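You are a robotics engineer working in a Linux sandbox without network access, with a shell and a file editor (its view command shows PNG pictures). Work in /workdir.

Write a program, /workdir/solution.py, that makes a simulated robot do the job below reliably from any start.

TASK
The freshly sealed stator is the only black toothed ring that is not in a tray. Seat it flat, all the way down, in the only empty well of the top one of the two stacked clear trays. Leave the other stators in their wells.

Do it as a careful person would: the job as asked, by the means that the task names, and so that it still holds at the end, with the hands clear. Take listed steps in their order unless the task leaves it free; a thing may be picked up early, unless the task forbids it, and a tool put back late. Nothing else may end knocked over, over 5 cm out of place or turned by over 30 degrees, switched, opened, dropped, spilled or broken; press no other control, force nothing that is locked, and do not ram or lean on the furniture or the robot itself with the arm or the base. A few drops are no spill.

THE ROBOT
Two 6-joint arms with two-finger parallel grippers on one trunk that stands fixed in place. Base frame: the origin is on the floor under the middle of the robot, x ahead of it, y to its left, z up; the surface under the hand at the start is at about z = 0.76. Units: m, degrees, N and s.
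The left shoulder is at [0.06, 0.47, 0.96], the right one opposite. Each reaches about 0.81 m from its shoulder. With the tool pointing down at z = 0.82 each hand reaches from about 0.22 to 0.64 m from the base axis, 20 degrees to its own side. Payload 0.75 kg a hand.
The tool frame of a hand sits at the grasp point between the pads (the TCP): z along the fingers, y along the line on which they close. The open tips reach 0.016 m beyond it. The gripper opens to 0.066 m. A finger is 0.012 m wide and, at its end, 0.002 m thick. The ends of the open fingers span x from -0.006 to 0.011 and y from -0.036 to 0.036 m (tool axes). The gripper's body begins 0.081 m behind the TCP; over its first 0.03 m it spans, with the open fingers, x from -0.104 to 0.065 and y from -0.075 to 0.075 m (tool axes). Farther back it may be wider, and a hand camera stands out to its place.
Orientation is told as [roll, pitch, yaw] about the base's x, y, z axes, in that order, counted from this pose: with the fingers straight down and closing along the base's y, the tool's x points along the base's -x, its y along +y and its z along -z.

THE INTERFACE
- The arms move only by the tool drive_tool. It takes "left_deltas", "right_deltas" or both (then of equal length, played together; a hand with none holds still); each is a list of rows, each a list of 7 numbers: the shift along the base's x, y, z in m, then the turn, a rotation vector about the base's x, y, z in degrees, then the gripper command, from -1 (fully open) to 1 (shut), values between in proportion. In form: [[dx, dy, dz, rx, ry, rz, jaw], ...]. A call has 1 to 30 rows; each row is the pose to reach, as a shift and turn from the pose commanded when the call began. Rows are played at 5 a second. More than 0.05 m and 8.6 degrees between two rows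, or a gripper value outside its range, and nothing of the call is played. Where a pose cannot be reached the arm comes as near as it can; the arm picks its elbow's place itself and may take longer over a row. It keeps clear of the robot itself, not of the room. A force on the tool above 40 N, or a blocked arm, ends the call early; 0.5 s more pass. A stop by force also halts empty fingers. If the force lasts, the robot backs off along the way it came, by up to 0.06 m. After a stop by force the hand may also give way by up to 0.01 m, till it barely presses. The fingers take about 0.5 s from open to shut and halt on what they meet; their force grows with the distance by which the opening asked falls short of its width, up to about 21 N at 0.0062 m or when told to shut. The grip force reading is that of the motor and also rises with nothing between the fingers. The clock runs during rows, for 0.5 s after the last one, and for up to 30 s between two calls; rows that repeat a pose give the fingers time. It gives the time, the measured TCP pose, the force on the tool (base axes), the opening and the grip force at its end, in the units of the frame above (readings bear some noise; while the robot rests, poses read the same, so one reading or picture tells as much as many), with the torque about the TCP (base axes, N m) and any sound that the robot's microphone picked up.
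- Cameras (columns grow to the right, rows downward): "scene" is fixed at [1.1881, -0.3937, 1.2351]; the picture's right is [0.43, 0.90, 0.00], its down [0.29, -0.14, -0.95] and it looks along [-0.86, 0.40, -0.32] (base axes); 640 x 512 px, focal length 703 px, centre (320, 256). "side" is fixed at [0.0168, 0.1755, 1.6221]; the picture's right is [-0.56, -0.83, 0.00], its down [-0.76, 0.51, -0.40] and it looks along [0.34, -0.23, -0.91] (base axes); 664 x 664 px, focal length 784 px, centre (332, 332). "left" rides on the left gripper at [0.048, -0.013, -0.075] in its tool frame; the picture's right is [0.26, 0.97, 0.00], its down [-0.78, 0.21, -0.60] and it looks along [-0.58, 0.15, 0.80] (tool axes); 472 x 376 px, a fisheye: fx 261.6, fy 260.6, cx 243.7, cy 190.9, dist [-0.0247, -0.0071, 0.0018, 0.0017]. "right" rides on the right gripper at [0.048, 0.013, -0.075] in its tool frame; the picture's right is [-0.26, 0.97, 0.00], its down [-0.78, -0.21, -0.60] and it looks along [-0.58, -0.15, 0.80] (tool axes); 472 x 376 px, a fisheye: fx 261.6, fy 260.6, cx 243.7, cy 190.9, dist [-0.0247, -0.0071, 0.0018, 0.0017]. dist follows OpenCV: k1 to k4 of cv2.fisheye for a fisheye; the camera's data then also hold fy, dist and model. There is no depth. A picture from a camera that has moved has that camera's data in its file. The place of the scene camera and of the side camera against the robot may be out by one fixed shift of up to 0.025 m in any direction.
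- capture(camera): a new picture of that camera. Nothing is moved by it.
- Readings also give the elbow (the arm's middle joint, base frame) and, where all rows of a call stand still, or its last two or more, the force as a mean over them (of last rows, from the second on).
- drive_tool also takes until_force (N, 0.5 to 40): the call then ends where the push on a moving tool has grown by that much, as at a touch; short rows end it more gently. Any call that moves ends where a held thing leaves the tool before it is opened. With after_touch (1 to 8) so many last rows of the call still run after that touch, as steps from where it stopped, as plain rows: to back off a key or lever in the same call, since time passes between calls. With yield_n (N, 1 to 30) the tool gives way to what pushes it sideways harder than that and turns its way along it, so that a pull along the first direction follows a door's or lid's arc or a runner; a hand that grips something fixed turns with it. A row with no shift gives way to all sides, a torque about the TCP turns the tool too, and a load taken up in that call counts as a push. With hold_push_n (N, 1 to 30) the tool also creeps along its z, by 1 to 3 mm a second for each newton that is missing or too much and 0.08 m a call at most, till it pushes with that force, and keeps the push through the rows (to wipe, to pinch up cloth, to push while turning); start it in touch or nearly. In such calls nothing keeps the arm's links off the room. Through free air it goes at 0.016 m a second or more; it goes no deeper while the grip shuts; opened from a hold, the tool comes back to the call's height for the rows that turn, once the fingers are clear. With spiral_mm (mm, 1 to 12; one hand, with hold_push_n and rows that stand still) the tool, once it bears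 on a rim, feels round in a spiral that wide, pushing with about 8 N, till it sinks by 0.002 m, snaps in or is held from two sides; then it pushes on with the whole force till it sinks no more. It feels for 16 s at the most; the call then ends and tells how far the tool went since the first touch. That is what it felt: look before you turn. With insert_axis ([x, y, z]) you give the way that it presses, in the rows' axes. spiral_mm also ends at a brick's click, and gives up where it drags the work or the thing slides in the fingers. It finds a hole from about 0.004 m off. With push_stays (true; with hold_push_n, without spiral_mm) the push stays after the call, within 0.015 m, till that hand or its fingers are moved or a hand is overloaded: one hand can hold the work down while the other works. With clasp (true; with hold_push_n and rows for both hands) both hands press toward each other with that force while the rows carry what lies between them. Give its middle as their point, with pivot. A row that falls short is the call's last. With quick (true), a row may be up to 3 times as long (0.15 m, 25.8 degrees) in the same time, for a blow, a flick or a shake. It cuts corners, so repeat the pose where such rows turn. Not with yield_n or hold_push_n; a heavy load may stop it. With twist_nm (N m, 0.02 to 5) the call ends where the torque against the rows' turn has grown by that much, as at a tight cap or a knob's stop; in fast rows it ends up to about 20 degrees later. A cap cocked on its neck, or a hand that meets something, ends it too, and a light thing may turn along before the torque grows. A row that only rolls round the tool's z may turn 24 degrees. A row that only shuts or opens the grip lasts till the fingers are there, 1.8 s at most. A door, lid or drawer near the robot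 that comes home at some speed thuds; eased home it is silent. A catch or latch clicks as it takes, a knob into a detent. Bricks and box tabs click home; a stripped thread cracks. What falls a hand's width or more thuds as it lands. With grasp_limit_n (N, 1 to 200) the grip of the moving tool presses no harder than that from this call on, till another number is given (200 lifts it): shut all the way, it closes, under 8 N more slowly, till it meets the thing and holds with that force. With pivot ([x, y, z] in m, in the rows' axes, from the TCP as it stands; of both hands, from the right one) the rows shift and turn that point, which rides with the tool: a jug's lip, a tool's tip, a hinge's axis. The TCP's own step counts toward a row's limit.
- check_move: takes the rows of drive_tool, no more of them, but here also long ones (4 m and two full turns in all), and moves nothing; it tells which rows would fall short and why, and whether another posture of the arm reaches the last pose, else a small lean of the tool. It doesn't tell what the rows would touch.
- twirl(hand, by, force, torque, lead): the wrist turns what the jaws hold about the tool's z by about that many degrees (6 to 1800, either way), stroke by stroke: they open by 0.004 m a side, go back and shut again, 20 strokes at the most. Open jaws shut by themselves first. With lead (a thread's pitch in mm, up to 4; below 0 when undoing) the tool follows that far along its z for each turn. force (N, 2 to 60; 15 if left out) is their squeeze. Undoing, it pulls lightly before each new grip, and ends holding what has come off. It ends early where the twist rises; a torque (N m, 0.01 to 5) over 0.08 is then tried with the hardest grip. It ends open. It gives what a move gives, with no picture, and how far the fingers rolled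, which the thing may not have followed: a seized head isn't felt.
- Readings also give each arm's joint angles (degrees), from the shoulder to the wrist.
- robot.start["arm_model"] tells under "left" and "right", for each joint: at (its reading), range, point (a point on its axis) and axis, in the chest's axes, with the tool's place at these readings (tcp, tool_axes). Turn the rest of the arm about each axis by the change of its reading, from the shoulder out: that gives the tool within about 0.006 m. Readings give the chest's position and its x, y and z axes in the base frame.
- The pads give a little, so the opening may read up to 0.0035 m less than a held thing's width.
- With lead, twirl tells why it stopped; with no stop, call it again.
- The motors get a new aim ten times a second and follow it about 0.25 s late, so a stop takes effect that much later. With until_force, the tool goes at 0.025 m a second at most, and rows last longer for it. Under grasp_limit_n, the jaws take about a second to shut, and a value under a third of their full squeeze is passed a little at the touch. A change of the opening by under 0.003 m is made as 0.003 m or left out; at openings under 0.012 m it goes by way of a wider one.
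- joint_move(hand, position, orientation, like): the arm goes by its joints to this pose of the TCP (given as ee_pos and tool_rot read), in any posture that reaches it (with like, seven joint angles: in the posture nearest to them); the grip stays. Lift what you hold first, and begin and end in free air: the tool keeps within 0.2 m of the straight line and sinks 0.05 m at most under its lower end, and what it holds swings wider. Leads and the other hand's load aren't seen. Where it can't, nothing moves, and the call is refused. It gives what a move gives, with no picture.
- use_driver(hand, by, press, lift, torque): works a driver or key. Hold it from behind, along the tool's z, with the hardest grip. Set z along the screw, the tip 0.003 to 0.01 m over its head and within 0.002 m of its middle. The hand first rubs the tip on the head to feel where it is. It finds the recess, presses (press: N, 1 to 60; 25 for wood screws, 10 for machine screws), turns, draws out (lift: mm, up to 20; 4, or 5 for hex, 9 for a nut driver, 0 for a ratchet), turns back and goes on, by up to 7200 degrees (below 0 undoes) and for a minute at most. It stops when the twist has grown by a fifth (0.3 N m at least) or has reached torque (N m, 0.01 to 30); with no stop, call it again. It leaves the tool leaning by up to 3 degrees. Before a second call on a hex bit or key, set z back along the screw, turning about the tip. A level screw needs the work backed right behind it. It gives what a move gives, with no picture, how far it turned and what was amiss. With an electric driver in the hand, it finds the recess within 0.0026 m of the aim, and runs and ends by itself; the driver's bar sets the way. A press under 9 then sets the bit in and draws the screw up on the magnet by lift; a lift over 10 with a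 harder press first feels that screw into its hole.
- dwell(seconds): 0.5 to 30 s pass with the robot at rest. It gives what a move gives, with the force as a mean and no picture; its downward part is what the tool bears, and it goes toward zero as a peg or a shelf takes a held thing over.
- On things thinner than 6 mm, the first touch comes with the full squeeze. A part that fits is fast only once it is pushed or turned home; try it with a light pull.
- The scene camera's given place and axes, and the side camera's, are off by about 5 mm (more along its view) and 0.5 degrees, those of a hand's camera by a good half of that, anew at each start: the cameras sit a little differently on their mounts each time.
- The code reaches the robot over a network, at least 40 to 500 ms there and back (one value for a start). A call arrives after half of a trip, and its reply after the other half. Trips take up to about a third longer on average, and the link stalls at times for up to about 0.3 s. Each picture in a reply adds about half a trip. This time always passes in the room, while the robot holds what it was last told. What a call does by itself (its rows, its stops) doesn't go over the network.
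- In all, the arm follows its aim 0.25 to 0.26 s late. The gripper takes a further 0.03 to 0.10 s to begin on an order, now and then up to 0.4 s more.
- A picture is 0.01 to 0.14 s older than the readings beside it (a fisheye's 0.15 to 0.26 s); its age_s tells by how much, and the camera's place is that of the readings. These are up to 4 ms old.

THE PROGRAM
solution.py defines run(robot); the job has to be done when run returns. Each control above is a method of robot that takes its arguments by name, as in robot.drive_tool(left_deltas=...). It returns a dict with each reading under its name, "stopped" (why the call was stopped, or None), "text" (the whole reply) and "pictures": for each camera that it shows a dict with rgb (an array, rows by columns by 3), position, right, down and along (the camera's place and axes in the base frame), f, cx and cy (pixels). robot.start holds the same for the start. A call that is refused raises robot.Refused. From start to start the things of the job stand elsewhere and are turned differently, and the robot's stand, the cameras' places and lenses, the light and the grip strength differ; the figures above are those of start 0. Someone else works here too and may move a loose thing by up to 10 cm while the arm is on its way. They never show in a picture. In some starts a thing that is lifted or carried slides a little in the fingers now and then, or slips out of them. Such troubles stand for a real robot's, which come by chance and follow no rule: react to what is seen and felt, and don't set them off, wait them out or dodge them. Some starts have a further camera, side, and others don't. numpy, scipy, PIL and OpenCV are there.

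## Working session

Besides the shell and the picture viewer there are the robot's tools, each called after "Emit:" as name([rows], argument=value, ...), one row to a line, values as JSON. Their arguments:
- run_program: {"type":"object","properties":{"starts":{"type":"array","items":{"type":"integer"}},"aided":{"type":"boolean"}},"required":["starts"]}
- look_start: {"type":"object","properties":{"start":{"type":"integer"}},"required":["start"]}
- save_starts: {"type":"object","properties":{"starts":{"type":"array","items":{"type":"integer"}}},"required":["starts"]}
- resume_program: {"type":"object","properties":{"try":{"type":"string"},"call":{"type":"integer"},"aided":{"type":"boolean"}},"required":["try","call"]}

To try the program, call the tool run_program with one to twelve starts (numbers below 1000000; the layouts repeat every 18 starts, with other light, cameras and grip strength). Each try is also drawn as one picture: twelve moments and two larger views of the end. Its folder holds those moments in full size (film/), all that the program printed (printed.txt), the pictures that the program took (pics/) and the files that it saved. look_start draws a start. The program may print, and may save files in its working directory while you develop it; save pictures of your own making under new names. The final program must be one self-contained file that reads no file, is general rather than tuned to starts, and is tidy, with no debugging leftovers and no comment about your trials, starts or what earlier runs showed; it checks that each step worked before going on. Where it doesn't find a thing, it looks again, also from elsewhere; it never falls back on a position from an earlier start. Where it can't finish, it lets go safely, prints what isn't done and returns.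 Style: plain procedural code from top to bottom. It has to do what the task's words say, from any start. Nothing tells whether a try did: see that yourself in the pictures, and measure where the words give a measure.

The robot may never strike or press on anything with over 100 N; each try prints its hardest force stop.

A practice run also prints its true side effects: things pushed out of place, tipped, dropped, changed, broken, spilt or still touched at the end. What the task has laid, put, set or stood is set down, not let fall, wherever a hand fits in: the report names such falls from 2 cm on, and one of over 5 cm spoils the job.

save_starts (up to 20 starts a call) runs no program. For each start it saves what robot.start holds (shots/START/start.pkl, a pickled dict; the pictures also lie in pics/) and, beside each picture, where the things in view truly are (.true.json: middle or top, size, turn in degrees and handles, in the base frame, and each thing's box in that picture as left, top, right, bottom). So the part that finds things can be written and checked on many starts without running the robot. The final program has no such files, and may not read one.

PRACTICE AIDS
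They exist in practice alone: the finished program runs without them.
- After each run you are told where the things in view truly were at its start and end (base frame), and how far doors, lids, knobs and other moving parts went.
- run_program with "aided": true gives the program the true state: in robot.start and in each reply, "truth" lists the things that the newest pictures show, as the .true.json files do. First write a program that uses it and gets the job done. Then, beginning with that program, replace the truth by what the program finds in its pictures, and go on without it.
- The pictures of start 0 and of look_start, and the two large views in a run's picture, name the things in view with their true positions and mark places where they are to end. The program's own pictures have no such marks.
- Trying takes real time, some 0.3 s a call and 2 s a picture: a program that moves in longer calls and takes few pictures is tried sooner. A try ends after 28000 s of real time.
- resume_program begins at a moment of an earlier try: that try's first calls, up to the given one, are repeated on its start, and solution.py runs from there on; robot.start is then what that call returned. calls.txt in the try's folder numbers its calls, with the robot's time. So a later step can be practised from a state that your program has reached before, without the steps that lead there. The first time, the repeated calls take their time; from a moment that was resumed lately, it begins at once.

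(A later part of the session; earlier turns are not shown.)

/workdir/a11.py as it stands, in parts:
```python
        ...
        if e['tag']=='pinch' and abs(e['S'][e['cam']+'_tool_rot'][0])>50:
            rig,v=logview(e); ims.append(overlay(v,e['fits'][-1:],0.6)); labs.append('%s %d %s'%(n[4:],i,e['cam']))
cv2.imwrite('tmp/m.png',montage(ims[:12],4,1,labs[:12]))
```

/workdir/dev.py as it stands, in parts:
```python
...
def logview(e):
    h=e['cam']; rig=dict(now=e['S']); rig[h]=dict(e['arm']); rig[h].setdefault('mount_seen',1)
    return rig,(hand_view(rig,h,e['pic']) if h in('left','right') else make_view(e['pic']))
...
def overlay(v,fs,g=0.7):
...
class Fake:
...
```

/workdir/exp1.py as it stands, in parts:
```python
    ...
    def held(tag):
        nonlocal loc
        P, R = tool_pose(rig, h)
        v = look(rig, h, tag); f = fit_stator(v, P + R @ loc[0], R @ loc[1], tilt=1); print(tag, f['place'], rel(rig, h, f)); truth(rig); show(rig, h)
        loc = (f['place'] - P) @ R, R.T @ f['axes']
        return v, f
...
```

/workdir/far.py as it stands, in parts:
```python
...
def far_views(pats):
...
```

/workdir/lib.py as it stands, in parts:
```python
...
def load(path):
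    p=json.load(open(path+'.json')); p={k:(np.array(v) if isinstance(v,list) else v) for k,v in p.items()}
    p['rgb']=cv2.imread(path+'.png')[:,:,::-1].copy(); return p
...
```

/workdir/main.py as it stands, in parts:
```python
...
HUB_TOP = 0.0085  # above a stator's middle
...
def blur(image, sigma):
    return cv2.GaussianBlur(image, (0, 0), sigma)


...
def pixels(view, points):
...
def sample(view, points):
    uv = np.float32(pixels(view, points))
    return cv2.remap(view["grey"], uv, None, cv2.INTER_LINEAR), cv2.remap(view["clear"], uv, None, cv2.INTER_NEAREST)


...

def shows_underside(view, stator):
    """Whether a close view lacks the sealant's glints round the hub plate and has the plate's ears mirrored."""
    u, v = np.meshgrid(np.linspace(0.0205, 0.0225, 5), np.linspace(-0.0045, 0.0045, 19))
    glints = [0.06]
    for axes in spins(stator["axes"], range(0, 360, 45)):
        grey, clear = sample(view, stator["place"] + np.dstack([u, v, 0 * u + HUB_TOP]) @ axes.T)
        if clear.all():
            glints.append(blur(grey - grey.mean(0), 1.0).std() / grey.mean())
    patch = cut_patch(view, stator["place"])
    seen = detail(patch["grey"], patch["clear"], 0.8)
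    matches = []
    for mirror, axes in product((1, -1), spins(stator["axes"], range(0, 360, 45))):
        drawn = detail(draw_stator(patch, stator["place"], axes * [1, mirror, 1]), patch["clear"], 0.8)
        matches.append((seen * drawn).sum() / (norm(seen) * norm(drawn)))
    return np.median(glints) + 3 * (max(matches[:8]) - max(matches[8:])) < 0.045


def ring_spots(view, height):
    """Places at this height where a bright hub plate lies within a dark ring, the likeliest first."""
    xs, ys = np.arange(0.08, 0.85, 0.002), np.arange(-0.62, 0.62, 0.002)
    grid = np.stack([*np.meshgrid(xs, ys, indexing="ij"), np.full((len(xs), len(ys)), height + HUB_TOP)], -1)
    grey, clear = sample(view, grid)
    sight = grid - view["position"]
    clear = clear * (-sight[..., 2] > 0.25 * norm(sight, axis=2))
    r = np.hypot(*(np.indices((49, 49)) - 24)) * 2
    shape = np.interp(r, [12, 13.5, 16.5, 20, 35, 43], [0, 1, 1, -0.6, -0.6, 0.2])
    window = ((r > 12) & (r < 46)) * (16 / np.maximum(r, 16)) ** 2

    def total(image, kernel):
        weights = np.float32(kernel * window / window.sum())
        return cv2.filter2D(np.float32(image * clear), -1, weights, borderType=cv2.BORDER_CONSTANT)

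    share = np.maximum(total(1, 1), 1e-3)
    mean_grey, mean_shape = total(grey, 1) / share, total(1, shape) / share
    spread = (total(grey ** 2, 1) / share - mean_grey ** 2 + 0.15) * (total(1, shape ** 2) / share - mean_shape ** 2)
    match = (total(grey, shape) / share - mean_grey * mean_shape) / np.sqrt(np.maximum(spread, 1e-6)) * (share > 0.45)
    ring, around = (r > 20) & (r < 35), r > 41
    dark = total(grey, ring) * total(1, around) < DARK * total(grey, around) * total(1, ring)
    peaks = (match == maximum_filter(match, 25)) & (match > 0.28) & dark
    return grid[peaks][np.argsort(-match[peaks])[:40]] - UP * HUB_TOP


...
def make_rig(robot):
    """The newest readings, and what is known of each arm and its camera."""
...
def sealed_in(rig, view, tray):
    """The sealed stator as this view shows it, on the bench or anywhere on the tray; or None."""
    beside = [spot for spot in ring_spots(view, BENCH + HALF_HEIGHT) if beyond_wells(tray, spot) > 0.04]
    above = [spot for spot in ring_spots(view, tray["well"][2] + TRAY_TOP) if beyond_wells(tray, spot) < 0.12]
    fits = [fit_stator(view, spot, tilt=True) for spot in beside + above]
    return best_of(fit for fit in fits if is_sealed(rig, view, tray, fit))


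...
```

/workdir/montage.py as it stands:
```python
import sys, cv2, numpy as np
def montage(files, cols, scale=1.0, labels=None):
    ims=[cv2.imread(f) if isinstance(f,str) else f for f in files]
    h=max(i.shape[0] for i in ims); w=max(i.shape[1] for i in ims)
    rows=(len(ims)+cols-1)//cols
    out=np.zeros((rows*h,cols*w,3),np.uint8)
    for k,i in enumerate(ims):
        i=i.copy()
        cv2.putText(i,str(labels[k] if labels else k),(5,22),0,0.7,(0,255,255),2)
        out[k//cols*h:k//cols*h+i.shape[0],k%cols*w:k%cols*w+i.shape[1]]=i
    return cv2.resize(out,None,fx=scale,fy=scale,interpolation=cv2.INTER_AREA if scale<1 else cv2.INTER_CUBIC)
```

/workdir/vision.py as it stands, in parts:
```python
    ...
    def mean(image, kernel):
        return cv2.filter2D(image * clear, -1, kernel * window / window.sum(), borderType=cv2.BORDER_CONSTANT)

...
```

```bash
cd /workdir; grep -l "s0.54 c0.99" runs/0*/trace.txt; cat > a16.py <<'E'
from far import *
V=[v for v in far_views(['008','009','010','011','013','014','015','017']) if abs(v[4]['centre'][2]-0.802)<0.003 and v[2]['tag']=='overlook']
rig0=make_rig(Fake(0)); ims=[]
for n,i,e,tray,t in V:
    rig,v=logview(e); t0=time.process_time()
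    f=sealed_in(rig0,v,tray)
    print(n,i,f and ('%.2f'%f['score'],f['place'].round(3),np.degrees(f['axes'][:2,2]).round(1)),'%.1fs'%(time.process_time()-t0))
    if not f or f['score']<0.72: ims.append(overlay(v,[f]))
if ims: cv2.imwrite('tmp/m.png',montage(ims,3,1.3))
E
python a16.py
```

```text
runs/011_start14/trace.txt
runs/015_start4/trace.txt
runs/017_start28/trace.txt
008_start0 11 ('0.81', array([ 0.405, -0.102,  0.798]), array([-5. , -0.3])) 5.9s
008_start4 37 ('0.78', array([ 0.407, -0.044,  0.797]), array([-3.3, -0.2])) 6.6s
008_start7 16 ('0.79', array([ 0.449, -0.102,  0.801]), array([-2.8, -1.1])) 6.2s
009_start1 12 ('0.78', array([ 0.455, -0.105,  0.799]), array([-2.8,  0.1])) 6.6s
009_start3 25 ('0.82', array([ 0.453, -0.101,  0.799]), array([-3.3,  0.4])) 6.7s
009_start5 15 ('0.81', array([ 0.407, -0.107,  0.8  ]), array([-2.6, -0.2])) 6.6s
009_start6 11 ('0.79', array([ 0.444, -0.102,  0.802]), array([-1.8, -1.9])) 6.6s
009_start8 31 ('0.77', array([ 0.454, -0.093,  0.798]), array([-2.8, -0.8])) 6.5s
009_start9 22 ('0.82', array([ 0.407, -0.109,  0.8  ]), array([-2.9, -0.9])) 6.1s
010_start10 12 ('0.80', array([ 0.398, -0.096,  0.796]), array([-3.3,  0.1])) 6.1s
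010_start11 23 ('0.78', array([ 0.399, -0.106,  0.8  ]), array([-3.4,  0.2])) 7.0s
010_start12 20 ('0.79', array([ 0.458, -0.104,  0.799]), array([-2.3, -0.8])) 6.2s
010_start14 11 ('0.78', array([ 0.395, -0.144,  0.802]), array([-3.8, -1.2])) 6.3s
010_start15 31 ('0.79', array([ 0.4  , -0.053,  0.801]), array([-2.3, -0.2])) 5.9s
010_start17 11 ('0.78', array([ 0.401, -0.093,  0.797]), array([-2.6,  0.9])) 6.5s
011_start1 19 ('0.79', array([ 0.455, -0.098,  0.799]), array([-3. , -0.7])) 5.8s
011_start10 11 ('0.79', array([ 0.401, -0.096,  0.797]), array([-3.2,  0.1])) 6.1s
011_start12 20 ('0.80', array([ 0.455, -0.105,  0.798]), array([-3.3, -0.1])) 6.0s
011_start14 11 ('0.77', array([ 0.395, -0.143,  0.802]), array([-4.1, -2.5])) 5.9s
011_start6 42 ('0.79', array([ 0.451, -0.102,  0.803]), array([-2.9, -0.7])) 5.7s
011_start9 11 ('0.80', array([ 0.41 , -0.111,  0.798]), array([-4.3,  0. ])) 7.0s
013_start0 36 ('0.77', array([ 0.4  , -0.097,  0.8  ]), array([-5. , -1.2])) 7.0s
013_start10 36 ('0.82', array([ 0.399, -0.093,  0.797]), array([-3.2,  0.1])) 5.9s
013_start14 19 ('0.78', array([ 0.397, -0.144,  0.801]), array([-3.4, -0.4])) 6.3s
013_start17 32 ('0.78', array([ 0.4  , -0.09 ,  0.799]), array([-3.7, -1.5])) 6.1s
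013_start9 37 ('0.80', array([ 0.408, -0.118,  0.799]), array([-3.3,  0.7])) 6.4s
014_start1 44 ('0.78', array([ 0.455, -0.102,  0.799]), array([-3.3,  0.3])) 6.4s
015_start4 68 ('0.80', array([ 0.402, -0.045,  0.797]), array([-4.2,  0.4])) 6.4s
017_start28 84 ('0.78', array([ 0.396, -0.094,  0.799]), array([-2.5, -0.1])) 6.4s
017_start7 48 ('0.77', array([ 0.454, -0.101,  0.8  ]), array([-2.8, -0.4])) 6.6s
```

```bash
cd /workdir; cat > a17.py <<'E'
import glob,re,sys
n=0
for d in sorted(glob.glob('runs/0*/trace.txt')):
    if d[5:8]<sys.argv[1]: continue
    L=open(d).read().splitlines(); last=None; pend=None; held=None
    for l in L:
        m=re.search(r'TRUTH (\[.*?\]) yaw \S+ tilt (\d+)',l)
        if m:
            cur=(eval(m.group(1)),int(m.group(2)))
            if pend and 'held_stator' not in l:
                print(d[5:-10],'slip at',pend,'from',last,'to',cur,held,'FLIP' if abs(cur[1]-last[1])>60 else ''); pend=None; n+=1
            if not pend: last=cur
        m=re.search(r'pick_up -> held.*(n\[.*?\])',l)
        if m: held=m.group(1)
        if 'left the tool' in l or ('held_stator -> None' in l and not pend and held): pend=re.search(r'at (\[.*?\])',l).group(1)
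print(n)
E
python a17.py 008
```

```text
Traceback (most recent call last):
  File "/workdir/a17.py", line 15, in <module>
    if 'left the tool' in l or ('held_stator -> None' in l and not pend and held): pend=re.search(r'at (\[.*?\])',l).group(1)
                                                                                        ^^^^^^^^^^^^^^^^^^^^^^^^^^^^^^^^^^
AttributeError: 'NoneType' object has no attribute 'group'
```

```bash
cd /workdir; sed -i "s/pend=re.search(r'at (\\\\\[.\*?\\\\\])',l).group(1)/pend=(re.search(r'at (\\\\[.*?\\\\])',l) or [0,'?'])[1]/" a17.py; python a17.py 008
```

```text
008_start4 slip at ? from ([0.328, 0.078, 0.773], 0) to ([0.332, 0.086, 0.773], 0) n[-19.9  -0.2] 
009_start3 slip at ? from ([0.299, 0.078, 0.773], 0) to ([0.299, 0.066, 0.773], 0) n[-20.   -1.4] 
009_start3 slip at ? from ([0.297, 0.067, 0.773], 1) to ([0.303, 0.071, 0.773], 0) n[-12.6  -1.6] 
011_start1 slip at ? from ([0.295, 0.05, 0.773], 0) to ([0.296, 0.041, 0.773], 0) n[-11.9  -0.5] 
011_start6 slip at ? from ([0.332, 0.077, 0.775], 3) to ([0.37, 0.065, 0.773], 0) n[-12.2   0.1] 
011_start6 slip at ? from ([0.347, 0.041, 0.774], 2) to ([0.346, 0.041, 0.773], 0) n[-13.8   0.3] 
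012_start3 slip at [0.2971, 0.1079, 0.8724] from ([0.299, 0.082, 0.773], 0) to ([0.288, 0.108, 0.773], 0) n[-3.5 -1.9] 
012_start3 slip at [0.3591, 0.0473, 0.8705] from ([0.348, 0.047, 0.773], 0) to ([0.392, 0.057, 0.773], 0) n[-17.9  -0.9] 
012_start6 slip at [0.3404, 0.0966, 0.8412] from ([0.334, 0.074, 0.773], 0) to ([0.331, 0.075, 0.773], 0) n[0.8 1.3] 
012_start6 slip at [0.3558, 0.0695, 0.8582] from ([0.344, 0.046, 0.773], 0) to ([0.343, 0.065, 0.773], 0) n[-1.3 -0.3] 
013_start0 slip at [0.2877, 0.0832, 0.8789] from ([0.266, 0.091, 0.773], 0) to ([0.387, 0.074, 0.773], 0) n[-18.9  -0.5] 
013_start1 slip at [0.3185, 0.0403, 0.845] from ([0.294, 0.051, 0.773], 0) to ([0.293, 0.049, 0.773], 0) n[-12.2   0.7] 
013_start10 slip at [0.3466, -0.0595, 0.8763] from ([0.268, 0.027, 0.858], 178) to ([0.353, 0.052, 0.773], 0) n[-11.5   0.1] FLIP
013_start17 slip at [0.2958, 0.0698, 0.8702] from ([0.285, 0.085, 0.773], 0) to ([0.339, 0.031, 0.773], 0) n[-15.3  -0.4] 
014_start0 slip at [0.3621, 0.1039, 0.8792] from ([0.367, 0.088, 0.773], 180) to ([0.36, 0.133, 0.78], 168) n[0.9 0.5] 
014_start0 slip at [0.3049, 0.096, 0.8272] from ([0.358, 0.128, 0.806], 177) to ([0.334, 0.141, 0.773], 180) n[-1.5 -1. ] 
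014_start0 slip at [0.3447, 0.1541, 0.8247] from ([0.334, 0.142, 0.773], 179) to ([0.337, 0.151, 0.773], 180) n[ 0.4 -0. ] 
014_start0 slip at [0.3234, 0.0558, 0.87] from ([0.301, 0.059, 0.773], 180) to ([0.316, 0.076, 0.773], 180) n[-13.6  -0.3] 
014_start1 slip at [0.3159, 0.0386, 0.8676] from ([0.291, 0.051, 0.773], 0) to ([0.302, 0.049, 0.773], 0) n[-15.4  -0.5] 
014_start1 slip at [0.3573, 0.15, 0.8264] from ([0.36, 0.126, 0.773], 1) to ([0.352, 0.13, 0.773], 0) n[ 0.  -0.1] 
014_start10 slip at [0.4346, 0.112, 0.8573] from ([0.416, 0.084, 0.773], 180) to ([0.413, 0.097, 0.773], 180) n[1.6 0.2] 
014_start10 slip at [0.2961, 0.0398, 0.8821] from ([0.278, 0.045, 0.774], 178) to ([0.304, 0.045, 0.773], 180) n[-9.2 -0.8] 
014_start10 slip at [0.3241, 0.0381, 0.8453] from ([0.303, 0.041, 0.773], 180) to ([0.302, 0.039, 0.773], 180) n[-13.4  -0.7] 
014_start10 slip at [0.3218, 0.035, 0.8799] from ([0.301, 0.036, 0.774], 178) to ([0.358, 0.021, 0.773], 180) n[-9.3 -0.9] 
014_start10 slip at [0.3321, 0.0255, 0.8592] from ([0.359, 0.018, 0.773], 180) to ([0.338, 0.03, 0.773], 180) n[-10.   -0.5] 
015_start7 slip at [0.3227, 0.0623, 0.8696] from ([0.343, 0.053, 0.773], 180) to ([0.323, 0.075, 0.773], 180) n[-13.5   0.4] 
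015_start7 slip at [0.3263, 0.0461, 0.8772] from ([0.322, 0.074, 0.773], 180) to ([0.327, 0.043, 0.773], 180) n[-19.6   0.5] 
017_start28 slip at [0.3635, 0.0497, 0.8825] from ([0.353, 0.066, 0.774], 179) to ([0.439, 0.025, 0.773], 180) n[-19.3   0.2] 
017_start28 slip at [0.4652, 0.0407, 0.8811] from ([0.437, 0.028, 0.773], 179) to ([0.501, 0.005, 0.773], 180) n[-19.8  -0.4] 
29
```

```bash
cd /workdir; cat > a18.py <<'E'
from dev import *
import glob,sys
src=open('main.py').read(); i=src.index('def shows_underside'); j=src.index('def ring_spots')
exec(src[i:j].replace('return np.median(glints) + 3 * (max(matches[:8]) - max(matches[8:])) < 0.045','return np.median(glints), max(matches[:8]) - max(matches[8:]), len(glints)'))
ims=[];labs=[];items=[]
for d in sorted(glob.glob('runs/01[457]*/log.pkl')):
    L=pickle.load(open(d,'rb'))
    for i,e in enumerate(L):
        if e['tag']=='pinch' and L[i-1]['tag']=='pick_up' and e['fits'][-1]:
            t=[t for x in L[i::-1] for t in x['truth'] or [] if 'sealed' in t['name']][0]
            rig,v=logview(e); f=e['fits'][-1]; g,c,n=shows_underside(v,f); fl=t['tilt']>90
            items.append((d[5:-8],i,e,t))
            print(d[5:-8],i,e['cam'],fl,'%.3f %.3f %d -> %.3f'%(g,c,n,g+3*c),'WRONG' if (g+3*c<0.045)!=fl else '')
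            if abs(g+3*c-0.045)<0.02 or (g+3*c<0.045)!=fl:
                u=pixels(v,f['place']).astype(int); im=overlay(v,[],0.6)
                ims.append(cv2.resize(cv2.getRectSubPix(im,(150,150),(float(u[0]),float(u[1]))),None,fx=3,fy=3,interpolation=cv2.INTER_CUBIC)); labs.append('%s %d %s'%(d[5:-8],i,fl))
pickle.dump(items,open('tmp/close2.pkl','wb'))
cv2.imwrite('tmp/m.png',montage(ims[:8],4,1,labs[:8]))
E
python a18.py
```

```text
014_start0 3 right False 0.081 0.019 9 -> 0.136 
014_start0 11 left True 0.060 -0.016 7 -> 0.012 
014_start0 17 left True 0.069 0.005 7 -> 0.084 WRONG
014_start0 24 left True 0.076 -0.002 7 -> 0.070 WRONG
014_start0 30 left True 0.061 -0.004 8 -> 0.048 WRONG
014_start0 38 right True 0.060 -0.033 9 -> -0.038 
014_start0 44 right True 0.031 -0.026 9 -> -0.048 
014_start0 59 right True 0.056 -0.030 9 -> -0.033 
014_start0 77 right True 0.055 -0.030 9 -> -0.035 
014_start0 95 right True 0.057 -0.035 9 -> -0.047 
014_start1 4 right False 0.130 0.020 9 -> 0.191 
014_start1 14 left False 0.101 0.026 8 -> 0.178 
014_start1 20 left False 0.092 0.023 7 -> 0.162 
014_start1 28 right False 0.122 0.030 8 -> 0.213 
014_start1 36 right False 0.140 0.014 7 -> 0.183 
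014_start10 3 right False 0.086 0.009 9 -> 0.114 
014_start10 11 left True 0.060 -0.040 7 -> -0.060 
014_start10 17 left True 0.057 -0.039 7 -> -0.060 
014_start10 32 right True 0.047 -0.036 9 -> -0.059 
014_start10 45 right True 0.040 -0.036 8 -> -0.069 
014_start10 51 right True 0.051 -0.029 9 -> -0.037 
014_start10 57 right True 0.041 -0.033 8 -> -0.058 
014_start10 63 right True 0.048 -0.017 8 -> -0.003 
014_start10 69 right True 0.045 -0.020 8 -> -0.016 
014_start10 86 right True 0.048 -0.019 8 -> -0.009 
015_start4 4 left False 0.123 0.016 7 -> 0.170 
015_start4 60 right False 0.115 0.029 9 -> 0.203 
015_start7 4 right False 0.134 0.027 9 -> 0.217 
015_start7 45 right True 0.051 -0.034 9 -> -0.051 
015_start7 61 right True 0.043 -0.032 9 -> -0.052 
015_start7 77 right True 0.046 -0.032 9 -> -0.049 
015_start7 91 right True 0.048 -0.034 9 -> -0.054 
015_start7 107 right True 0.046 -0.033 9 -> -0.053 
015_start7 114 right True 0.028 -0.034 9 -> -0.074 
015_start7 121 right True 0.047 -0.006 9 -> 0.030 
015_start7 133 right True 0.033 -0.008 9 -> 0.009 
015_start7 145 right True 0.046 -0.008 9 -> 0.022 
017_start28 3 right False 0.112 0.019 9 -> 0.168 
017_start28 49 right True 0.031 -0.021 9 -> -0.032 
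017_start28 55 left True 0.033 -0.016 9 -> -0.015 
017_start28 67 left True 0.022 -0.035 9 -> -0.083 
017_start7 4 right False 0.130 0.026 9 -> 0.207 
```

View /workdir/tmp/m.png

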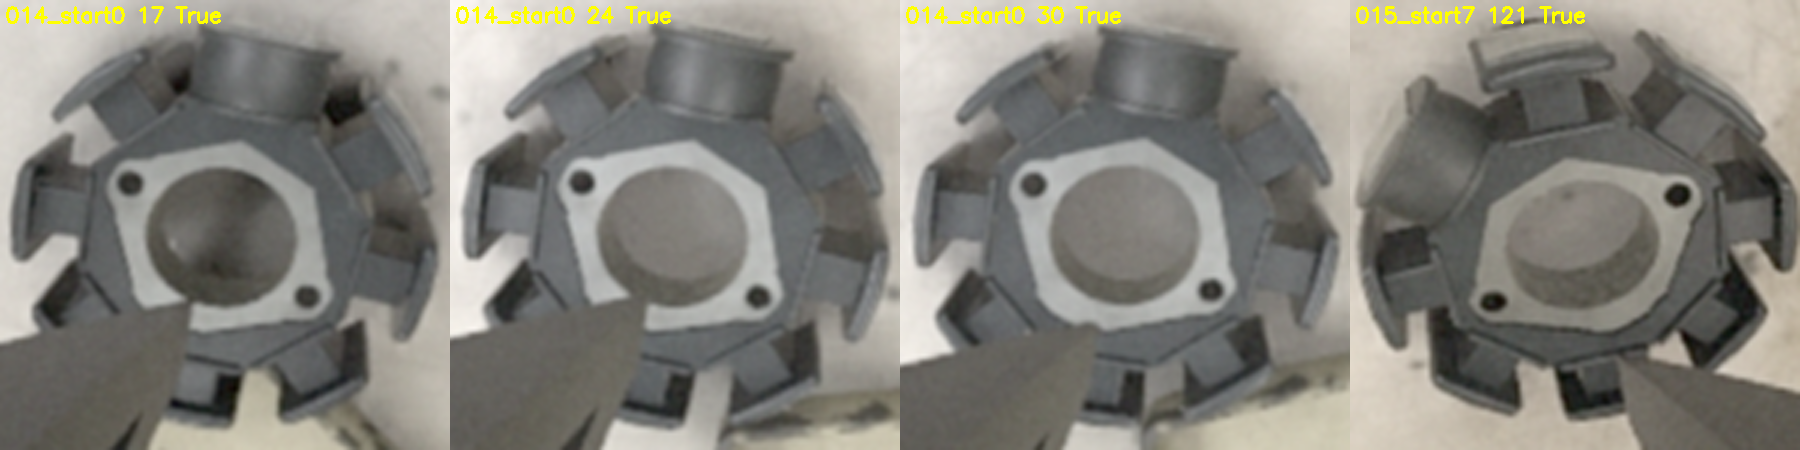

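```bash
cd /workdir; cat > a19.py <<'E'
from dev import *
items=pickle.load(open('tmp/close.pkl','rb'))+pickle.load(open('tmp/close2.pkl','rb'))
def top(view,f):
    u,v=np.meshgrid(np.arange(-40,40.1,0.5)/1000,np.arange(-40,40.1,0.5)/1000)
    g,c=sample(view,f['place']+np.dstack([u,v,0*u+HUB_TOP])@f['axes'].T); return g,c,np.hypot(u,v),np.arctan2(v,u)
def measure(view,f,k,r0,r1,sig,pc):
    g,c,r,a=top(view,f); g=blur(np.log(g),sig)
    h=cv2.morphologyEx(g,cv2.MORPH_TOPHAT,cv2.getStructuringElement(cv2.MORPH_ELLIPSE,(k,k)))
    sec=np.round(a/(np.pi/4))%8; u=r*np.cos(a-sec*np.pi/4)
    return np.median([np.percentile(h[m],pc) for s in range(8) for m in [(sec==s)&(u>r0)&(u<r1)] if c[m].all()])
V=[]
for n,i,e,t in items:
    rig,v=logview(e); f=e['fits'][-1]
    if 0.13<norm(f['place']-v['position'])<0.17: V.append((n,i,v,f,t['tilt']>90))
print(len(V),sum(x[4] for x in V))
fl=np.array([x[4] for x in V])
for k,r0,r1,sig,pc in product((5,7,9),(0.019,0.0205),(0.023,),(0.7,1.2),(90,98)):
    M=np.array([measure(v,f,k,r0,r1,sig,pc) for n,i,v,f,_ in V])
    print(k,r0,r1,sig,pc,'up',np.percentile(M[~fl],[0,5,50]).round(3),'flip',np.percentile(M[fl],[50,95,100]).round(3),'ratio %.2f'%(M[~fl].min()/M[fl].max()))
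ims=[]
for n,i,v,f,x in [x for x in V if not x[4]][::9][:8]+[x for x in V if x[4]][::4][:8]:
    g=top(v,f)[0]; ims.append(cv2.cvtColor(cv2.resize(np.uint8(np.clip((g-3)*26,0,255)),None,fx=1.45,fy=1.45),cv2.COLOR_GRAY2BGR))
cv2.imwrite('tmp/m.png',montage(ims,8,1))
E
python a19.py
```

```text
110 33
5 0.019 0.023 0.7 90 up [0.099 0.118 0.177] flip [0.055 0.1   0.101] ratio 0.97
5 0.019 0.023 0.7 98 up [0.173 0.183 0.27 ] flip [0.112 0.174 0.194] ratio 0.89
5 0.019 0.023 1.2 90 up [0.08  0.091 0.122] flip [0.043 0.084 0.093] ratio 0.86
5 0.019 0.023 1.2 98 up [0.131 0.136 0.188] flip [0.083 0.138 0.152] ratio 0.86
5 0.0205 0.023 0.7 90 up [0.084 0.12  0.184] flip [0.03  0.128 0.134] ratio 0.63
5 0.0205 0.023 0.7 98 up [0.159 0.181 0.271] flip [0.088 0.185 0.207] ratio 0.77
5 0.0205 0.023 1.2 90 up [0.061 0.087 0.126] flip [0.024 0.103 0.109] ratio 0.56
5 0.0205 0.023 1.2 98 up [0.116 0.134 0.187] flip [0.07  0.142 0.158] ratio 0.74
7 0.019 0.023 0.7 90 up [0.192 0.21  0.286] flip [0.101 0.217 0.232] ratio 0.83
7 0.019 0.023 0.7 98 up [0.277 0.285 0.394] flip [0.176 0.307 0.355] ratio 0.78
7 0.019 0.023 1.2 90 up [0.121 0.154 0.201] flip [0.082 0.183 0.191] ratio 0.63
7 0.019 0.023 1.2 98 up [0.203 0.217 0.289] flip [0.139 0.255 0.272] ratio 0.75
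7 0.0205 0.023 0.7 90 up [0.156 0.205 0.288] flip [0.082 0.251 0.262] ratio 0.59
7 0.0205 0.023 0.7 98 up [0.261 0.287 0.384] flip [0.167 0.317 0.356] ratio 0.73
7 0.0205 0.023 1.2 90 up [0.11  0.158 0.207] flip [0.063 0.2   0.207] ratio 0.53
7 0.0205 0.023 1.2 98 up [0.211 0.215 0.284] flip [0.123 0.258 0.271] ratio 0.78
9 0.019 0.023 0.7 90 up [0.238 0.289 0.382] flip [0.163 0.306 0.312] ratio 0.76
9 0.019 0.023 0.7 98 up [0.341 0.376 0.495] flip [0.234 0.408 0.423] ratio 0.81
9 0.019 0.023 1.2 90 up [0.173 0.212 0.279] flip [0.131 0.256 0.262] ratio 0.66
9 0.019 0.023 1.2 98 up [0.262 0.291 0.363] flip [0.184 0.348 0.358] ratio 0.73
9 0.0205 0.023 0.7 90 up [0.211 0.281 0.374] flip [0.133 0.312 0.325] ratio 0.65
9 0.0205 0.023 0.7 98 up [0.347 0.381 0.465] flip [0.226 0.413 0.43 ] ratio 0.81
9 0.0205 0.023 1.2 90 up [0.156 0.214 0.279] flip [0.107 0.262 0.274] ratio 0.57
9 0.0205 0.023 1.2 98 up [0.264 0.287 0.355] flip [0.173 0.351 0.366] ratio 0.72/workdir/a19.py:7: RuntimeWarning: divide by zero encountered in log
  g,c,r,a=top(view,f); g=blur(np.log(g),sig)
```

View /workdir/tmp/m.png

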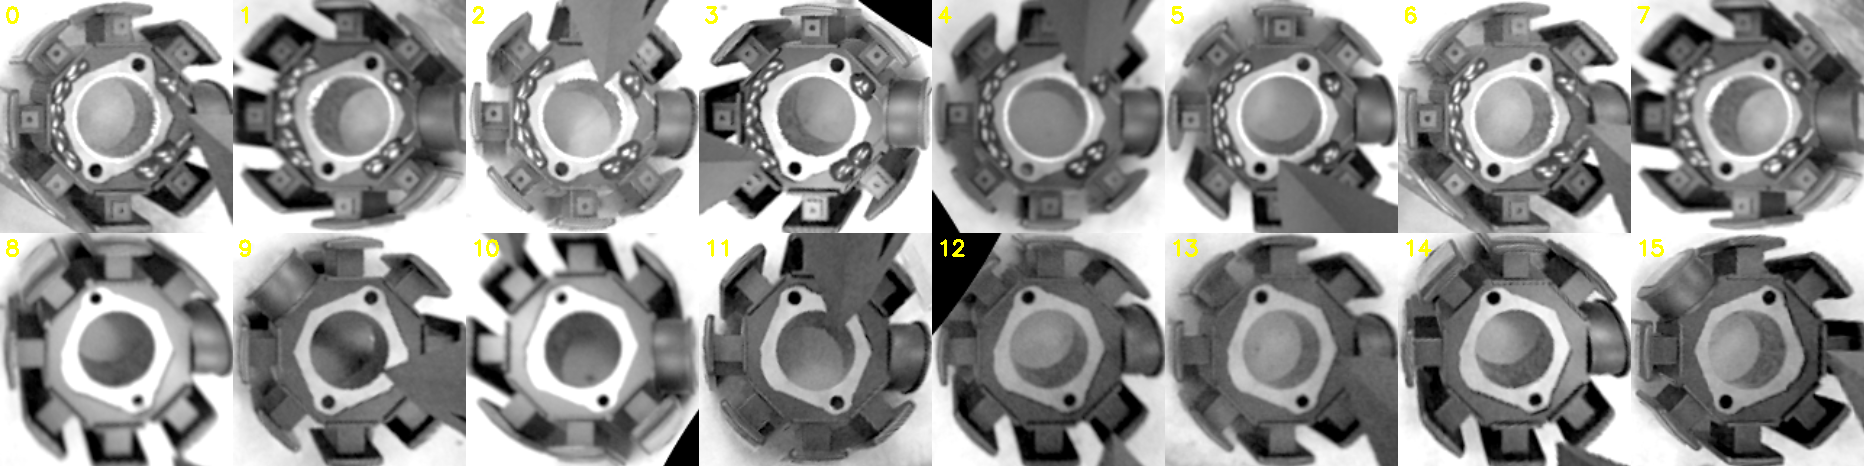

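```bash
cd /workdir; cat > a20.py <<'E'
exec(open('a19.py').read().split('def measure')[0])
V=[]
for n,i,e,t in items:
    rig,v=logview(e); f=e['fits'][-1]
    if 0.13<norm(f['place']-v['position'])<0.17: V.append((n,i,top(v,f),t['tilt']>90))
fl=np.array([x[3] for x in V])
def curv(g,sig):
    g=blur(np.log(g+0.5),sig); gy,gx=np.gradient(g); (gyy,gxy),gxx=np.gradient(gy),np.gradient(gx,axis=1)
    m=(gxx+gyy)/2; d=np.hypot((gxx-gyy)/2,gxy); return -(m+d)*sig**2,(m-d)*sig**2
def rep(name,M): print(name,'up',np.percentile(M[~fl],[0,5,50]).round(4),'flip',np.percentile(M[fl],[50,95,100]).round(4),'ratio %.2f'%(M[~fl].min()/M[fl].max()))
for sig in (1.0,1.5,2.0):
    B=[];D=[];B2=[]
    for n,i,(g,c,r,a),_ in V:
        b,d=curv(g,sig); sec=np.round(a/(np.pi/4))%8; u=r*np.cos(a-sec*np.pi/4); w=r*np.sin(a-sec*np.pi/4)
        B.append(np.median([b[m].max() for s in range(8) for m in [(sec==s)&(u>0.019)&(u<0.023)&(abs(w)<0.005)] if c[m].all()]))
        m=(u>0.019)&(u<0.023)&(abs(w)<0.005)&(c>0); B2.append(np.sqrt(np.mean(np.maximum(b[m],0)**2)))
        D.append(np.median([d[m].max() for s in range(8) for m in [(sec==s)&(np.hypot(u-0.031,w)<0.002)] if c[m].all()]))
    rep('glint %.1f'%sig,np.array(B)); rep('glint rms',np.array(B2)); rep('dot',np.array(D)); rep('sum',np.array(B)+np.array(D))
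E
python a20.py
```

```text
glint 1.0 up [0.0285 0.0388 0.0542] flip [0.0117 0.0166 0.0167] ratio 1.70
glint rms up [0.0084 0.0098 0.0122] flip [0.0022 0.0029 0.0029] ratio 2.87
dot up [0.0148 0.0184 0.0306] flip [0.003  0.0047 0.0049] ratio 3.01
sum up [0.0452 0.0595 0.0855] flip [0.0152 0.0199 0.0213] ratio 2.12
glint 1.5 up [0.0235 0.0471 0.0675] flip [0.0185 0.024  0.0272] ratio 0.87
glint rms up [0.0124 0.014  0.0167] flip [0.0033 0.0043 0.0045] ratio 2.77
dot up [0.0146 0.0205 0.0348] flip [0.0033 0.0057 0.006 ] ratio 2.44
sum up [0.0427 0.0693 0.1023] flip [0.0203 0.0284 0.0312] ratio 1.37
glint 2.0 up [0.0206 0.0468 0.0683] flip [0.0201 0.0249 0.0275] ratio 0.75
glint rms up [0.0137 0.0143 0.0175] flip [0.0039 0.0053 0.0056] ratio 2.47
dot up [0.0045 0.009  0.0214] flip [0.0002 0.0039 0.0049] ratio 0.93
sum up [0.0297 0.0611 0.0928] flip [0.0194 0.0262 0.0297] ratio 1.00
```

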